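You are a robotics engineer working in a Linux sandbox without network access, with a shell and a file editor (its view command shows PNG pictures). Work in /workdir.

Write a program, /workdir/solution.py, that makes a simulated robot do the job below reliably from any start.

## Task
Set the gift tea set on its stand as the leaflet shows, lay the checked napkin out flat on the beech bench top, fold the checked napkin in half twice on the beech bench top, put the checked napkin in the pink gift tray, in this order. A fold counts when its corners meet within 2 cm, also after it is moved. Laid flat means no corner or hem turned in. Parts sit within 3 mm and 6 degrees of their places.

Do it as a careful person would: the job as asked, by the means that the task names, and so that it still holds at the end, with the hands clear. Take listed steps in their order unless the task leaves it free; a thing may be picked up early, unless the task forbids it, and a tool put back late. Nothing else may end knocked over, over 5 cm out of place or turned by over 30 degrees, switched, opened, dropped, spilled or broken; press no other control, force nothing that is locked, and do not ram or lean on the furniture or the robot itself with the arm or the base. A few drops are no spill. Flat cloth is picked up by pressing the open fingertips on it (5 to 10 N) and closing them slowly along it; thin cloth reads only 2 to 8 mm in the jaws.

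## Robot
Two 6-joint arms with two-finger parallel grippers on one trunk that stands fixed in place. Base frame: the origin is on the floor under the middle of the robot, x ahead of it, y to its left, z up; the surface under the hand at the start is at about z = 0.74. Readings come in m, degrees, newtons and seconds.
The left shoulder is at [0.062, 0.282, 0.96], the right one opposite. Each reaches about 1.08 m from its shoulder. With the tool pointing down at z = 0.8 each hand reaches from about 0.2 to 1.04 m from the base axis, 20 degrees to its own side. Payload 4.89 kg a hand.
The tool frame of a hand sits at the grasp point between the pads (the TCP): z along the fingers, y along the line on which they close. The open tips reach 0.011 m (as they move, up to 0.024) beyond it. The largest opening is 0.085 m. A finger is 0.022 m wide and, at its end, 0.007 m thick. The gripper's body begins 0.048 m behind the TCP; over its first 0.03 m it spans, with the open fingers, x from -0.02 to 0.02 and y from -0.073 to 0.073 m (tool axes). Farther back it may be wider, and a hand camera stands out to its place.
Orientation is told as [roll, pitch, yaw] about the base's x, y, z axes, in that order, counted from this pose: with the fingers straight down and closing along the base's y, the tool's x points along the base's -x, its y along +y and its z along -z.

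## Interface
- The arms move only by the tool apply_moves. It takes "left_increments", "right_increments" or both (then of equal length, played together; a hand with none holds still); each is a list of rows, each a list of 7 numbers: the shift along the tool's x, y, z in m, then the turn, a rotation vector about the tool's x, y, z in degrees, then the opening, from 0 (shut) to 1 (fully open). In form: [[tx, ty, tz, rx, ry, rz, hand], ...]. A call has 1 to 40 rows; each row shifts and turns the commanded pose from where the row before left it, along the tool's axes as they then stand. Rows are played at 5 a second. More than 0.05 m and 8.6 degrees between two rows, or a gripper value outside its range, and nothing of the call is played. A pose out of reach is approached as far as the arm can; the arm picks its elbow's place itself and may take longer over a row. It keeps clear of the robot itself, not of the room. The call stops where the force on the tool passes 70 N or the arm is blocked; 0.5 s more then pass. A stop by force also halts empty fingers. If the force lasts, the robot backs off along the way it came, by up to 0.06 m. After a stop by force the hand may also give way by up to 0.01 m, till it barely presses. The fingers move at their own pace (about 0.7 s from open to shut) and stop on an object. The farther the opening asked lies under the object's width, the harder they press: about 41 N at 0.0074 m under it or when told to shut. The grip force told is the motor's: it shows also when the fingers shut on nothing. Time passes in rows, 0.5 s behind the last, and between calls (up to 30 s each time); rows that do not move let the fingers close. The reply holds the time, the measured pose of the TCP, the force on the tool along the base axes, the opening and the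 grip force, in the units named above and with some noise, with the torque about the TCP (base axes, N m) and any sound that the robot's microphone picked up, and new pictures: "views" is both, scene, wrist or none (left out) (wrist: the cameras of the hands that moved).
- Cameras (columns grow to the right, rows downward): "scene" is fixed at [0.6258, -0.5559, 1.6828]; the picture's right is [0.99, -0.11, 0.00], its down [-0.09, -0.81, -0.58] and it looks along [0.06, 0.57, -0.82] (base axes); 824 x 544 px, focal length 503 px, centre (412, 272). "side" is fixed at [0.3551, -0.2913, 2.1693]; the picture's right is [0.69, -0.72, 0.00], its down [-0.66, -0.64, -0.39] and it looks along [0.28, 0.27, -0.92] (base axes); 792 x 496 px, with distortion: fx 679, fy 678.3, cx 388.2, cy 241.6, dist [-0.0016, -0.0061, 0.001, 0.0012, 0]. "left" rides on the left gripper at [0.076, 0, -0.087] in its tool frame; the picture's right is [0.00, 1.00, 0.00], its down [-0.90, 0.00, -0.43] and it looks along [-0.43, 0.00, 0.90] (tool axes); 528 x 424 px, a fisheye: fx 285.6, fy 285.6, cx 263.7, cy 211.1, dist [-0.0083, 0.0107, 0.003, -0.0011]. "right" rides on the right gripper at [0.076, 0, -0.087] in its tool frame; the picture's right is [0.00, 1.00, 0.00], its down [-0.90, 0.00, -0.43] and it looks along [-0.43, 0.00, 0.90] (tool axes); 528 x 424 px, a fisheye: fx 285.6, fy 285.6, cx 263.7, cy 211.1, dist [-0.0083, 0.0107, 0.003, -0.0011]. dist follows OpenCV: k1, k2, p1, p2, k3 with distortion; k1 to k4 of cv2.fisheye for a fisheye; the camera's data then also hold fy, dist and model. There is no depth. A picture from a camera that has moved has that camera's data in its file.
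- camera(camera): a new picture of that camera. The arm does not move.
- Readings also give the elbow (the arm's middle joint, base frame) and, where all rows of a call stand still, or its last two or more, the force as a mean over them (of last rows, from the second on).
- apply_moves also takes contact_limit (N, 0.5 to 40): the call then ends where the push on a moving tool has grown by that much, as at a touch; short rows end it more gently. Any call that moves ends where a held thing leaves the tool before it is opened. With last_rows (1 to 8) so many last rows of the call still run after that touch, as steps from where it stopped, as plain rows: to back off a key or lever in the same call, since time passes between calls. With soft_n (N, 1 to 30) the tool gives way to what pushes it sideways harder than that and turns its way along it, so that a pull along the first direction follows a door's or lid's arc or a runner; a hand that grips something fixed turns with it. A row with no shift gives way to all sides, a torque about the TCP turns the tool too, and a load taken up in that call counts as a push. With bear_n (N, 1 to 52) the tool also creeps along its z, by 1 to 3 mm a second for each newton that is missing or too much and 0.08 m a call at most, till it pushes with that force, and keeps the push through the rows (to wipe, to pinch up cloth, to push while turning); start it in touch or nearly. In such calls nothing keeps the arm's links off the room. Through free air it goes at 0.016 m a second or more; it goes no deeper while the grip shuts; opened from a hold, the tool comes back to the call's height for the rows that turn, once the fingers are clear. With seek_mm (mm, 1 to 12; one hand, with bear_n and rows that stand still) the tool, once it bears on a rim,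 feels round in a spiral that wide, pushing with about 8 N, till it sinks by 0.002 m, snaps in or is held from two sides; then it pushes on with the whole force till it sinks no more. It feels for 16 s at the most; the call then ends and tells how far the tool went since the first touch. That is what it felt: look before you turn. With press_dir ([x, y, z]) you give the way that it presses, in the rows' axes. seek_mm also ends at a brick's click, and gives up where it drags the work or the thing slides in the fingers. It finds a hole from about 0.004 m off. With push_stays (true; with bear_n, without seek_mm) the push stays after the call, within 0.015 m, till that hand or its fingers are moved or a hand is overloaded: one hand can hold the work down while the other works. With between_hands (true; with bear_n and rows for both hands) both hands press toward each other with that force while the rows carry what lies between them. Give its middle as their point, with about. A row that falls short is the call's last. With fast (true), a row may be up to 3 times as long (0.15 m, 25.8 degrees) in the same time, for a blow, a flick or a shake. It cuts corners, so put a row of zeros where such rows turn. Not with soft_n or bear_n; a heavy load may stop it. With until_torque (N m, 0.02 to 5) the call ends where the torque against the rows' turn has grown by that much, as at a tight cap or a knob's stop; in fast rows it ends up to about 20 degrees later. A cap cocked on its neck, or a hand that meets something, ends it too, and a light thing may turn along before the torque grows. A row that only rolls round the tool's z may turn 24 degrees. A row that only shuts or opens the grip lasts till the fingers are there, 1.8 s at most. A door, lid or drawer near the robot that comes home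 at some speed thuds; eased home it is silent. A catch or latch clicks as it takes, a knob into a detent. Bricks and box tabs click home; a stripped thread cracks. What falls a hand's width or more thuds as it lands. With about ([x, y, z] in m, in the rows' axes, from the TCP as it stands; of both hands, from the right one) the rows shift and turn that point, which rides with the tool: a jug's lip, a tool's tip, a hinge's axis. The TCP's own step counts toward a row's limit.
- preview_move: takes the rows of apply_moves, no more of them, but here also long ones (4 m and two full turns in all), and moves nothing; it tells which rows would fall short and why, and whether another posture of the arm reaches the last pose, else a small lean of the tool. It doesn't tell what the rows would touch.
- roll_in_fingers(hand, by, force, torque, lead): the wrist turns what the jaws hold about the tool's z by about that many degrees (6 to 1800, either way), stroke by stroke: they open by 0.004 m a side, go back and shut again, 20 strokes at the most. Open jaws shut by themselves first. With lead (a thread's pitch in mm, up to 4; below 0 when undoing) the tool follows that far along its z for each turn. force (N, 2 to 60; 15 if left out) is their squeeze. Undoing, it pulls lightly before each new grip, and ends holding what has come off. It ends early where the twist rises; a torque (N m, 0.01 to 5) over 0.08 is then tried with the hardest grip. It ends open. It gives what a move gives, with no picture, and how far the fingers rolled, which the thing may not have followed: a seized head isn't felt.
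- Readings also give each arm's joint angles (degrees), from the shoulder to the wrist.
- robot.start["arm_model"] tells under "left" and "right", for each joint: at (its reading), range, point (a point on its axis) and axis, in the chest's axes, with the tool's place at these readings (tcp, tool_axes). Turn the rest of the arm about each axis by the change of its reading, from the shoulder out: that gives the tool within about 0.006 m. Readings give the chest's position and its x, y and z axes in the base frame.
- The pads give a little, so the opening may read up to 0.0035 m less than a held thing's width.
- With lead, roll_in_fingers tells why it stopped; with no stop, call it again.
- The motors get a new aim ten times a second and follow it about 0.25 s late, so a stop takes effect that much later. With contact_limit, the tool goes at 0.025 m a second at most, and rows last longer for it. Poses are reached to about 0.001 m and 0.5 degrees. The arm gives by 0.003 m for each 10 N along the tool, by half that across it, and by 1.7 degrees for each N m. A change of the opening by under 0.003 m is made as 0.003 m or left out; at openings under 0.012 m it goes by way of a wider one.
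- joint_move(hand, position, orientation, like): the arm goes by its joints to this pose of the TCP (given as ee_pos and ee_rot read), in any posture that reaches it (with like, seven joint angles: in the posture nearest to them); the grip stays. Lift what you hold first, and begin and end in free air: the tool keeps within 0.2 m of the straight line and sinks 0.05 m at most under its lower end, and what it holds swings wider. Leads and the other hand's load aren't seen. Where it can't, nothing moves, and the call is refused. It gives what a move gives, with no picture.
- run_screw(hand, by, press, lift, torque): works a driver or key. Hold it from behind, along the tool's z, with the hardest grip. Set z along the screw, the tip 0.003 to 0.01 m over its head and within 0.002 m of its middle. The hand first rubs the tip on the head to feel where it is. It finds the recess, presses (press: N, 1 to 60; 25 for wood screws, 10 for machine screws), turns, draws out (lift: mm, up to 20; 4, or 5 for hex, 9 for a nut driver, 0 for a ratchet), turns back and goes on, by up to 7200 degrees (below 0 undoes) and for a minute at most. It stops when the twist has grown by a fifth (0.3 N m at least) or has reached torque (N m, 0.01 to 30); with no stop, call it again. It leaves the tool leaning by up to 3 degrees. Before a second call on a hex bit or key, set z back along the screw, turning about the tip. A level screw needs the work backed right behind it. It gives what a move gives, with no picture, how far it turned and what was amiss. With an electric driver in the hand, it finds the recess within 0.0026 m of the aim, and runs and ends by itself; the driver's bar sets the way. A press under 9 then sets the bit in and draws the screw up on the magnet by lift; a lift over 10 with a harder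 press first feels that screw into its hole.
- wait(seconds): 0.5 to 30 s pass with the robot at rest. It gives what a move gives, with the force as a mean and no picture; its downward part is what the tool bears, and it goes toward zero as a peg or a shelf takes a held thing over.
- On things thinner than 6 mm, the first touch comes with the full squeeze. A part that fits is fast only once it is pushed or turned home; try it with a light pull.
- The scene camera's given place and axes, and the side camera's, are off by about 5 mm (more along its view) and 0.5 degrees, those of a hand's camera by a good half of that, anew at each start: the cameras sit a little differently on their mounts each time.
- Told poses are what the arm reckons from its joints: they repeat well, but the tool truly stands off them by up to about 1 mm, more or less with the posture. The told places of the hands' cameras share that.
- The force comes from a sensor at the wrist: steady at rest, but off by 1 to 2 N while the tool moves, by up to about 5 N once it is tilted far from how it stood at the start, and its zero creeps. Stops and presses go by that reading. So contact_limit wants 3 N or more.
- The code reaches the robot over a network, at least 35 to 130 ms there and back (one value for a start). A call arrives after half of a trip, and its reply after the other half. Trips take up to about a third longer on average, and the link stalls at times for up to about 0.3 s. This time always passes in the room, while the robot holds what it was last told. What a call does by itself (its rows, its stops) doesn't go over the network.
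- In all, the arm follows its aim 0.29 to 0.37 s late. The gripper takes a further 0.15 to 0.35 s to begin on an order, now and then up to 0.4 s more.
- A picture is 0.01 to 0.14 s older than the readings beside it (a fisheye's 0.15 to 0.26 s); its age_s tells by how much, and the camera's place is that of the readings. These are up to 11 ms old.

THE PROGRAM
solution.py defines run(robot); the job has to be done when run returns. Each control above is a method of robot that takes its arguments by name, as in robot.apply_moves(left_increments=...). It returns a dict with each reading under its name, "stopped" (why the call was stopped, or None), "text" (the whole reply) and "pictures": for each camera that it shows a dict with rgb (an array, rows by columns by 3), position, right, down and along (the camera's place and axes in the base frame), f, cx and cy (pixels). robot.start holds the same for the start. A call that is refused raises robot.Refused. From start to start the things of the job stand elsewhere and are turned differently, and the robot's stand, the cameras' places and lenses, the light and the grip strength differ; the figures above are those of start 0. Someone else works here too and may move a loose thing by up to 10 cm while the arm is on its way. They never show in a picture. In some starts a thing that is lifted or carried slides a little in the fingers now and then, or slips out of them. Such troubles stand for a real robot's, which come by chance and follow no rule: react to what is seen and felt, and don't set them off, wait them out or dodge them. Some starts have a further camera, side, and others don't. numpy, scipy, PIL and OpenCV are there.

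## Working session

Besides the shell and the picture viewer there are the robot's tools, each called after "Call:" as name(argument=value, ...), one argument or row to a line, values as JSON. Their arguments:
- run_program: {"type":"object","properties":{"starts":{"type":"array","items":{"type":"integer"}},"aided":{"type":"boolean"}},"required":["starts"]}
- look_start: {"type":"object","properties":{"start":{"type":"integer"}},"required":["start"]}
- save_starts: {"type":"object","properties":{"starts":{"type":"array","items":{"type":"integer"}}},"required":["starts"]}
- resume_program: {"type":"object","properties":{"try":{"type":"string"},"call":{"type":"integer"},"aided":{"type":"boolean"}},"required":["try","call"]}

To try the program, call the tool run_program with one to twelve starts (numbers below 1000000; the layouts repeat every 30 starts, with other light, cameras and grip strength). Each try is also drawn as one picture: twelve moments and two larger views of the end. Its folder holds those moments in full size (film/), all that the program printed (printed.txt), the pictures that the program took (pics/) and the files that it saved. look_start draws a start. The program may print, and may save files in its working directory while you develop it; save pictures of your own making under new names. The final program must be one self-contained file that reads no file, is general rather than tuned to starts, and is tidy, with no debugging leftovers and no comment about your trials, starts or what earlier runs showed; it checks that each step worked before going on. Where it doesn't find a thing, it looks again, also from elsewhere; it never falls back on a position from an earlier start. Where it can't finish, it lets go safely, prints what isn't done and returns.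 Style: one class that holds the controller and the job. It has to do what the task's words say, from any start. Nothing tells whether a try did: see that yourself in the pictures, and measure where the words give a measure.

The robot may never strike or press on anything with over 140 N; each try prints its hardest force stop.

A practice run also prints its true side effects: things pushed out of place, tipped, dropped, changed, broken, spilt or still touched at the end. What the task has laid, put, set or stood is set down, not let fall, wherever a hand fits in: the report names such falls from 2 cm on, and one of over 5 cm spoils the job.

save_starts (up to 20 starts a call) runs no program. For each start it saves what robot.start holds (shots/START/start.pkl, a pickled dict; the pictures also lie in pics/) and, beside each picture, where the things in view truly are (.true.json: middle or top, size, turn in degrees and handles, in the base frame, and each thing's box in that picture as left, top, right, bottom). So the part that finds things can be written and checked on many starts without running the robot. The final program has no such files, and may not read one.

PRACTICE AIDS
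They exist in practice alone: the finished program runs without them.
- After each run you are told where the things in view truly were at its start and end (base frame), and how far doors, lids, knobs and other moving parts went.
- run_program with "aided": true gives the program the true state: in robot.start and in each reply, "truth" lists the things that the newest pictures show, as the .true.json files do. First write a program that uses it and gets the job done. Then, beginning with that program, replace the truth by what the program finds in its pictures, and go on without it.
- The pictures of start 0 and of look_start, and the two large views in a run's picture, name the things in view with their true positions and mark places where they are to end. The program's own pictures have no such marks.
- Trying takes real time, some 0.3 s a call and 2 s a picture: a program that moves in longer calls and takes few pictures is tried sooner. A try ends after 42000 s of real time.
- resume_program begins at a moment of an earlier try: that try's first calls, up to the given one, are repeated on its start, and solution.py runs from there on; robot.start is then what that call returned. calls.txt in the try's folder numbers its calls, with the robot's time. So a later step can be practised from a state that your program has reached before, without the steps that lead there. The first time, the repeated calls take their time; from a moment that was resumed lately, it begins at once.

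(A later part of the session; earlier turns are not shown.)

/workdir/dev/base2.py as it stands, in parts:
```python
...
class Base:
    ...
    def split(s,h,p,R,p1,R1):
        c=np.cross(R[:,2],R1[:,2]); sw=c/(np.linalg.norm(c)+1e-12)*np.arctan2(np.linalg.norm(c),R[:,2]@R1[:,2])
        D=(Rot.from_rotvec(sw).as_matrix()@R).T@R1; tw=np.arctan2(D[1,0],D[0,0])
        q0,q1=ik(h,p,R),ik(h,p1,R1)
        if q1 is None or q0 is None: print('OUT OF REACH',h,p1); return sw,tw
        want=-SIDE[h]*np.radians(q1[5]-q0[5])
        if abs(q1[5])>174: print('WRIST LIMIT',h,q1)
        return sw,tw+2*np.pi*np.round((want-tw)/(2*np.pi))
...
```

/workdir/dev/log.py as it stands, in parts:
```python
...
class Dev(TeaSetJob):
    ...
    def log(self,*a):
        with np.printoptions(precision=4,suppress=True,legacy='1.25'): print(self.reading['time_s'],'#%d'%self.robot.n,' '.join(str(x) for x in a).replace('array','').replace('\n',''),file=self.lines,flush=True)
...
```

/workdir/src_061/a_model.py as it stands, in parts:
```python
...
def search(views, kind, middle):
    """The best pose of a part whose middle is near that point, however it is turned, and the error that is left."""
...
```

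View /workdir/v/sc.png

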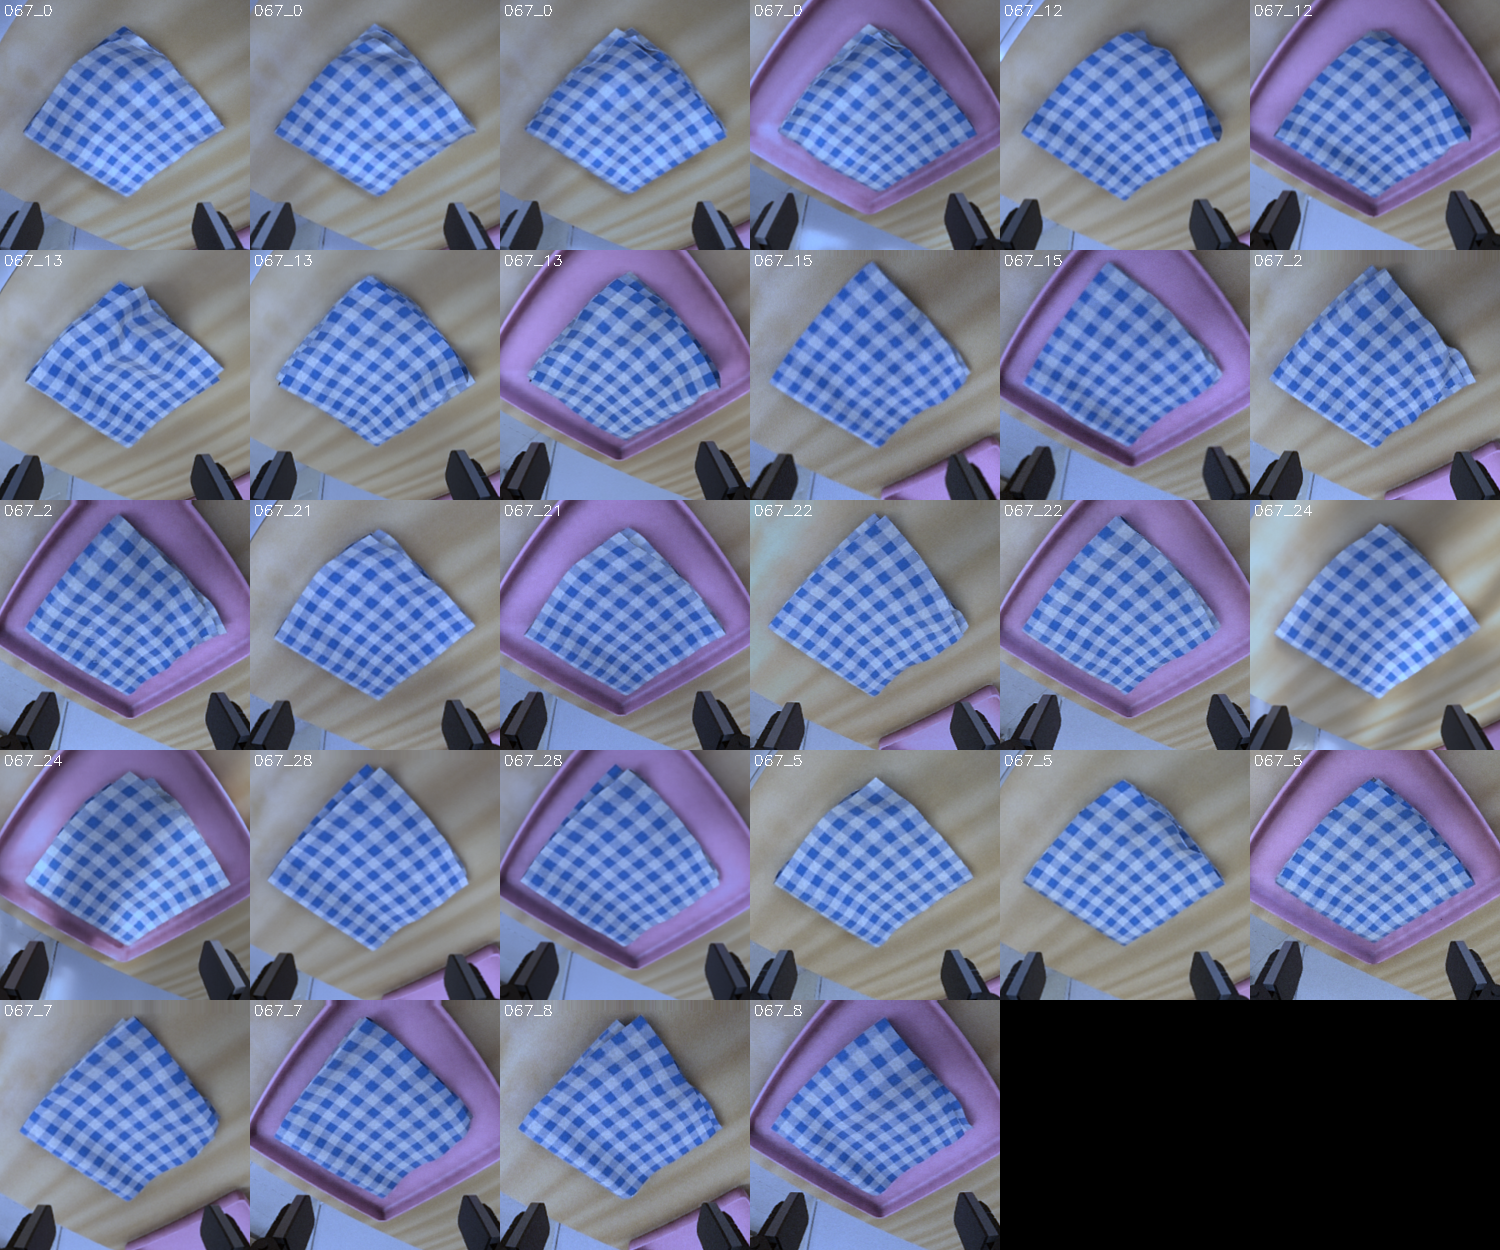

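```bash
cd /workdir && cat > dev/t_bias.py <<'E'
import sys,glob,re,ast,numpy as np,itertools
np.set_printoptions(precision=0,suppress=True,linewidth=200)
def arr(s): return np.array([float(x) for x in re.findall(r'-?\d+\.?\d*(?:e-?\d+)?',s)])
for run in sys.argv[1:]:
  for d in sorted(glob.glob(f'/workdir/runs/{run}_start*')):
    L=open(d+'/log.txt').read().split('\n'); 
    for i,l in enumerate(L):
        if re.search(r'#\d+ flat ',l):
            P=arr(l.split(' flat ')[1]).reshape(4,3)[:,:2]*1000
            C=np.array(ast.literal_eval(re.search(r'(\[\[.*\]\])',L[i+1])[1]),float)
            e=P.mean(0)-C[:,:2].mean(0); o='%s e=%s z=%s'%(d.split('/')[-1].replace('start',''),e,C[:,2].max())
            k=0
            for m in L[i+2:]:
                if 'TROUBLE' in m or 'NAP before' in m or ' shoved' in m: break
                if ' shot ' in m and 'see_folded' in m: S=np.array(ast.literal_eval(re.search(r'(\[\[.*\]\])',m)[1]),float)
                if ' folded ' in m and 'None' not in m:
                    v=arr(m.split(' folded ')[1]); moved=np.argsort(-np.abs(S[:,0]-C[:,0]))[:2]; sg=np.sign((S-C)[moved[0],0]); out=[]
                    for a in sorted(moved,key=lambda a:-S[a,1]):
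                        b=min(set(range(4))-set(moved),key=lambda b:abs(S[b,1]-S[a,1])); q=S[a]-S[b]; out.append('%3d,%3d,%2d'%(q[0]*sg,q[1],q[2]))
                    k+=1; o+=' | '+' '.join(out)
                    if k==2: o+=' %s %s %d %s'%(v[:4]*1000,v[6:8]*1000,v[8]*1000,'FN'[int(sg>0)])
            print(o)
E
python3 dev/t_bias.py 061 067 | cut -c1-170
```

```text
061_0 e=[-1. -2.] z=10.0 |  -1,  4, 9  -5, 12, 4 |  -1,  5, 5  -1,  6, 0 [299. 146. 296. 149.] [10. 11.] 1 F
061_0 e=[ 0. -2.] z=13.0 |  11, -2, 1 -16, -3,12 |  14, -3, 0  -7, -6, 0 [300. 149. 299. 149.] [14. 10.] 4 F
061_0 e=[-2. -2.] z=14.0 |   5, -5,-2  -4,  0, 8 |   7, -2,-2   0, -5, 6 [300. 146. 294. 147.] [13.  8.] 4 F
061_12 e=[4. 1.] z=9.0 |   0,-11, 8 -15,  8, 8 |   3, -2, 4 -11,  5, 1 [299. 149. 297. 147.] [ 9. 12.] 2 F
061_13 e=[0. 0.] z=7.0 |   7,  0, 0 -13, 16, 5 |   4, -2,-1   1,  5, 5 [299. 148. 298. 152.] [11. 14.] 3 F
061_15 e=[ 2. -2.] z=8.0 |  24,  0, 1  21,  0,-6 |  23,  5, 0  22,  1,-5 [301. 159. 294. 152.] [13.  6.] 2 N
061_2 e=[3. 2.] z=5.0 |   1,-13,20 -16,  5,12 |   8, -5,13  -7, -5, 4 [296. 146. 297. 151.] [13.  8.] 2 N
061_21 e=[1. 1.] z=5.0 | -11,-15,18  -6,  0,16 |   1, -3, 0   1, -1, 0 [299. 144. 294. 148.] [12. 13.] 4 F
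061_22 e=[1. 1.] z=4.0 |   1, -1, 3 -20, 12,14 |   1,  2, 0  -4, -2, 4 [295. 144. 294. 149.] [ 9. 12.] 2 N
061_24 e=[-3.  4.] z=13.0 |  -5, -1,22  -1,  4, 1 |  -5,  6,10   3,  1, 0 [298. 149. 294. 149.] [11.  9.] 3 F
061_28 e=[ 0. -3.] z=19.0 |   2, -3,-2  -5, -9, 1 |   5, -2,-5  -5, -8, 0 [302. 144. 299. 150.] [12. 15.] 2 N
061_5 e=[ 0. -0.] z=11.0 |  -4,  1,11 -13, 19, 5 |  -1,  4, 6   4,  3, 2 [296. 151. 298. 148.] [12. 12.] 4 F
061_7 e=[-0.  1.] z=6.0 |  -3, -9,12 -23, 14, 8 |   1,  1, 8  -2, -8, 1 [300. 148. 294. 146.] [9. 8.] 3 N
061_7 e=[-3.  1.] z=10.0 |   0,  1, 2 -26, 16,10 |  -1,  3, 1  -6, -2, 7 [298. 146. 296. 148.] [10. 12.] 2 N
061_7 e=[-3. -4.] z=9.0 |   1, -6, 3 -21,  0,10 |   2, -4, 1 -10,-12,-3 [296. 147. 301. 148.] [18.  8.] 2 N
061_7 e=[-4. -1.] z=9.0 |  -7,  2, 5 -10,  5, 9 |  -5,  5, 2   0, -4, 0 [300. 146. 296. 146.] [ 8. 11.] 1 N
061_7 e=[1. 0.] z=9.0 | -10, -8,14 -20,  6,12 |  -1, -2, 7  -8, -4,-2 [302. 148. 291. 144.] [15.  9.] 3 N
061_8 e=[-2. -1.] z=11.0
061_8 e=[-2. -2.] z=17.0
061_8 e=[-2. -2.] z=17.0
061_8 e=[-2. -2.] z=18.0
061_8 e=[-3. -1.] z=18.0
061_8 e=[-1. -1.] z=17.0
061_8 e=[-4. -1.] z=6.0 | -23,  9,10 -19, 12,12 | -24, 10, 4  -9,  3, 5 [296. 147. 295. 148.] [ 8. 17.] 3 N
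067_0 e=[ 0. -1.] z=11.0 |   1,  0,12 -11,  5,10 |   3,  6, 6  -4,  1,11 [297. 148. 297. 147.] [ 9. 12.] 1 F
067_0 e=[ 1. -4.] z=7.0 | -10,-14,10  -1,  4, 3 |   2, -2, 0   2,  2, 0 [296. 146. 298. 147.] [ 9. 13.] 2 F
067_0 e=[-2. -2.] z=11.0 |  10, -5, 0 -16,  6, 6 |   8, -8,-3  -8, -4, 1 [296. 147. 300. 144.] [12. 21.] 5 F
067_12 e=[-2. -2.] z=4.0 |   1, -9, 1 -16,  3,11 |   4, -3, 0  -5, -4,10 [294. 146. 297. 147.] [11. 16.] 9 F
067_13 e=[ 2. -0.] z=3.0 |  -7, -5,13  -1,  3, 4 |  -1, -1, 2   1,  2, 1 [299. 148. 297. 150.] [10. 12.] 3 F
067_13 e=[-1. -2.] z=16.0 |  17, -4,-9  -6, -2,-2 |  15, -7,-5  -2, -3, 0 [299. 150. 300. 146.] [15. 10.] 10 F
067_15 e=[0. 1.] z=7.0 | -18,-19,13  -1,  5, 8 |   4,  1, 0   2, -2, 2 [303. 147. 294. 146.] [9. 8.] 3 N
067_2 e=[1. 4.] z=9.0 |  -2,-17,-4 -26,-12, 6 |   1,-13,-3 -28,-21, 3 [296. 162. 312. 145.] [27. 11.] 3 N
067_2 e=[0. 2.] z=18.0 |  -2, -1, 0   2,  1, 0 |  -1, -2, 0  10, -2, 0 [291. 145. 296. 145.] [9. 8.] 2 N
067_21 e=[-1.  1.] z=7.0 |  -2, -4,21 -13, 10, 7 |  11, 10,11  -2, -3, 3 [300. 150. 294. 145.] [8. 9.] 2 F
067_22 e=[-0.  2.] z=2.0 | -12, -4,11   3,  7,17 |  -7, -1, 1   3, -2, 5 [297. 146. 296. 144.] [10. 11.] 2 N
067_24 e=[3. 1.] z=10.0 |  -5, -6, 7 -13,  5, 5 |  -4, -2, 5  -5, -2, 2 [299. 148. 296. 146.] [ 9. 13.] 3 F
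067_28 e=[-1. -2.] z=5.0 |   0, -7, 6  -7, 10, 9 |   1,  1, 0   2,  1, 6 [297. 145. 294. 151.] [ 9. 12.] 2 N
067_5 e=[2. 1.] z=12.0 |   1,  2, 2 -17, 19, 5 |   1,  6, 2   1,  3, 0 [299. 149. 296. 148.] [8. 7.] 2 F
067_5 e=[ 0. -2.] z=7.0 |   1, -2,12 -10,  7,-4 |  -1,  0, 8  -5,  4, 0 [297. 148. 296. 145.] [10.  8.] 1 F
067_7 e=[-0.  2.] z=10.0 |   5, -6,10 -33, 16, 6 |   6,  0, 3 -14, -1,13 [295. 149. 298. 147.] [15.  8.] 3 N
067_8 e=[-0. -5.] z=25.0 |  15, -8, 0   4, -6, 3 |  15, -4, 0   1, -4, 0 [299. 148. 294. 144.] [ 8. 12.] 1 N
```

```bash
cd /workdir && for s in 0 12 13 15 2 21 22 24 28 5 7 8; do echo "== $s $(grep -E 'REL loaded' runs/067_start$s/log.txt | sed 's/.*max/max/')"; grep -A12 -E "REL released2" runs/067_start$s/log.txt | grep -E "folded|TROUBLE|released2|depth" | cut -d' ' -f3- | sed -E 's/  +/ /g; s/0\.//g; s/[()]//g; s/REL released2.*max/max/' | cut -c1-75 | tr '\n' '|' | cut -c1-620; echo; grep -A6 "REL loaded" runs/067_start$s/log.txt | grep folded | cut -d' ' -f3- | sed -E 's/  +/ /g; s/0\.//g; s/[()]//g'; done
```

```text
== 0 max 16 top 21
max 20 top 20|shot 26 right look/see_napkin/see_folded [[501, -121, 3], [505, -121, 9], [|folded [1486, 1493, 1452, 149 ], [0017, 0029, 0108, 0026], 0016|shot 27 right look/see_napkin/see_folded [[483, -274, 4], [487, -274, 9], [|folded None|TROUBLE step 3 the napkin's edges do not meet|shot 28 right look/see_napkin/see_folded [[483, -274, 4], [487, -274, 9], [|folded None|TROUBLE step 3 the napkin's edges do not meet|max 16 top 16|shot 77 right look/see_napkin/see_folded [[518, -122, 3], [521, -129, 16], |folded [1482, 149 , 1452, 1496], [002 , 0034, 0058, 0013], 0013|shot 78 right look/see_napkin/see_folded [[4

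shot 119 right look/see_napkin/see_folded [[715, -168, 18], [721, -161, 13], [712, -163, 7], [723, -158, 9]], 26
folded [146 , 144 , 1481, 1499], [0054, 0003, 0073, 0056], 0013
== 12 max 14 top 36
max 20 top 37|shot 37 right look/see_napkin/see_folded [[493, -218, 16], [503, -209, 4], |folded [1493, 1448, 1535, 1543], [002 , 0081, 0129, 0033], 0011|shot 38 right look/see_napkin/see_folded [[478, -379, 17], [486, -369, 5], |folded [1118, 1447, 1194, 1533], [0015, 0075, 0135, 0028], 001|depth 02025451667953529 15130865519690515 [0071 1.  ]|

shot 44 right look/see_napkin/see_folded [[715, -274, 19], [721, -264, 14], [714, -272, 5], [715, -271, 5]], 26
folded [1442, 1443, 1517, 1491], [0024, 0033, 0111, 0048], 0014
== 13 max 26 top 44
max 30 top 29|shot 29 right look/see_napkin/see_folded [[502, -178, 3], [530, -168, 1], [|folded [1499, 1425, 1361, 1518], [0022, 0095, 0082, 0042], 0026|shot 30 right look/see_napkin/see_folded [[480, -340, 2], [505, -330, 4], [|folded None|TROUBLE step 3 the napkin's edges do not meet|shot 31 right look/see_napkin/see_folded [[480, -340, 2], [505, -330, 4], [|folded None|TROUBLE step 3 the napkin's edges do not meet|max 20 top 35|shot 69 right look/see_napkin/see_folded [[501, -181, 6], [500, -176, 6], [|folded [1512, 149 , 146 , 1498], [003 , 0042, 0096, 0035], 001|shot 70 right look/see_napkin/see_folded [[47

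shot 76 right look/see_napkin/see_folded [[717, -221, 8], [719, -213, 8], [720, -210, 5], [740, -209, 5]], 26
folded [1523, 1391, 1483, 1532], [0087, 0043, 0063, 0053], 0018
== 15 max 14 top 21
max 13 top 18|shot 29 right look/see_napkin/see_folded [[681, -220, 1], [680, -217, 8], [|folded [1499, 1528, 1492, 1488], [0023, 0023, 0026, 0104], 0011|shot 30 right look/see_napkin/see_folded [[517, -376, 1], [516, -373, 8], [|folded [1125, 1526, 1132, 1492], [0019, 0006, 0008, 0102], 0008|depth 021151428503059705 14952270125210496 [0037 1.  ]|

shot 36 right look/see_napkin/see_folded [[743, -271, 6], [733, -264, 12], [737, -260, 12], [743, -267, 10]], 26
folded [1476, 1448, 1516, 1489], [0008, 0019, 0021, 0078], 0012
== 2 max 20 top 24
max 19 top 17|shot 137 right look/see_napkin/see_folded [[629, -224, 1], [620, -224, 10],|folded [1474, 1491, 1491, 1437], [0042, 0019, 0004, 0091], 0017|shot 138 right look/see_napkin/see_folded [[472, -376, 1], [463, -377, 10],|folded [1067, 1486, 1119, 1445], [0032, 0009, 0005, 0106], 0009|depth 02259819203438551 14823114291167117 [0133 9999  ]|

shot 144 right look/see_napkin/see_folded [[694, -266, 6], [688, -268, 19], [691, -260, 24], [686, -262, 5]], 25
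folded [15 , 1468, 1509, 1464], [0027, 0032, 001 , 0063], 0014
== 21 max 18 top 20
max 12 top 18|shot 27 right look/see_napkin/see_folded [[502, -175, 10], [504, -170, 8], |folded [1486, 1511, 1452, 15 ], [0017, 0033, 0112, 0033], 003|shot 28 right look/see_napkin/see_folded [[482, -326, 10], [484, -321, 9], |folded [1089, 1471, 1087, 154 ], [0017, 0027, 0079, 0044], 0012|depth 022767752900568122 14693287576638012 [02 9998  ]|

shot 34 right look/see_napkin/see_folded [[718, -213, 9], [720, -211, 9], [716, -216, 17], [730, -225, 11]], 26
folded [1481, 1511, 15 , 1483], [0023, 0003, 0129, 0023], 0034
== 22 max 18 top 21
max 14 top 21|shot 26 right look/see_napkin/see_folded [[635, -277, 1], [632, -277, 14], |folded [1496, 1486, 1447, 1457], [0023, 0037, 0012, 0092], 0013|shot 27 right look/see_napkin/see_folded [[468, -426, 1], [465, -428, 13], |folded [1099, 1461, 1089, 1499], [0033, 0005, 0002, 0112], 0012|depth 022228593803713545 14715427781687246 [0186 9998  ]|

shot 33 right look/see_napkin/see_folded [[696, -320, 5], [685, -319, 19], [689, -314, 13], [680, -319, 6]], 25
folded [1479, 146 , 1527, 15 ], [001 , 0025, 0028, 0085], 0014
== 24 max 37 top 21
max 19 top 16|shot 24 right look/see_napkin/see_folded [[515, -122, 4], [520, -104, 1], [|folded [1514, 145 , 1497, 1508], [0046, 0014, 0099, 0027], 0017|shot 25 right look/see_napkin/see_folded [[481, -285, 4], [486, -267, 1], [|folded [1123, 1447, 1145, 1517], [0001, 003 , 0073, 0037], 0016|depth 02102675390943287 15049989092959126 [0384 9993  ]|

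shot 31 right look/see_napkin/see_folded [[713, -181, 6], [732, -155, 5], [716, -164, 6], [725, -191, 4]], 27
folded [1511, 1502, 1573, 1506], [0019, 0018, 014 , 0035], 0021
== 28 max 10 top 20
max 10 top 16|shot 21 right look/see_napkin/see_folded [[673, -267, 3], [675, -264, 1], [|folded [1481, 149 , 1493, 1534], [007 , 0012, 003 , 0107], 0024|shot 22 right look/see_napkin/see_folded [[515, -426, 2], [517, -423, 1], [|folded [1124, 1534, 1099, 1493], [0065, 0004, 0043, 0095], 0014|depth 02259722973193412 14865157844301535 [-0076 1.  ]|

shot 28 right look/see_napkin/see_folded [[739, -317, 5], [743, -318, 5], [742, -319, 14], [740, -319, 5]], 26
folded [1503, 1476, 1491, 1523], [0054, 0009, 0021, 0093], 0022
== 5 max 9 top 21
max 12 top 20|shot 23 right look/see_napkin/see_folded [[503, -172, 3], [503, -173, 4], [|folded [1458, 146 , 1409, 1479], [0023, 0029, 0071, 0039], 0018|shot 24 right look/see_napkin/see_folded [[482, -328, 3], [481, -330, 5], [|folded None|TROUBLE step 3 the napkin's edges do not meet|shot 25 right look/see_napkin/see_folded [[482, -328, 3], [481, -330, 5], [|folded None|TROUBLE step 3 the napkin's edges do not meet|max 10 top 16|shot 51 right look/see_napkin/see_folded [[502, -174, 5], [511, -171, 6], [|folded [1471, 1468, 1471, 1485], [0022, 001 , 0099, 002 ], 0017|shot 52 right look/see_napkin/see_folded [[4

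shot 58 right look/see_napkin/see_folded [[714, -218, 11], [719, -213, 10], [716, -215, 8], [721, -216, 5]], 27
folded [1485, 1477, 1483, 1473], [0037, 0023, 0093, 0029], 0015
== 7 max 13 top 21
max 23 top 18|shot 23 right look/see_napkin/see_folded [[786, -65, 1], [791, -75, 3], [79|folded [1497, 1527, 1482, 1474], [0005, 0025, 0004, 0166], 0013|shot 24 right look/see_napkin/see_folded [[608, -223, 1], [612, -232, 3], [|folded [1054, 1517, 1129, 1485], [0004, 0014, 0015, 0171], 0014|depth 02421486060528112 1489541528549567 [ 0079 1. - ]|

shot 30 right look/see_napkin/see_folded [[832, -112, 7], [833, -115, 6], [837, -115, 8], [828, -106, 6]], 26
folded [1476, 1461, 1504, 1494], [0005, 0019, 0023, 0141], 0011
== 8 max 23 top 25
max 20 top 23|shot 29 right look/see_napkin/see_folded [[736, -121, 7], [722, -123, 0], [|folded [151 , 1515, 1466, 1455], [0061, 0023, 0023, 0048], 0019|shot 30 right look/see_napkin/see_folded [[570, -280, 6], [555, -281, 0], [|folded [1132, 1494, 1103, 148 ], [006 , 0001, 0025, 0043], 0016|depth 022016629219711203 14877578701672983 [-0098 1.  ]|

shot 36 right look/see_napkin/see_folded [[796, -173, 8], [774, -168, 5], [795, -174, 5], [792, -160, 14]], 25
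folded [1506, 1484, 1504, 1427], [0024, 0047, 0038, 0071], 0013
```

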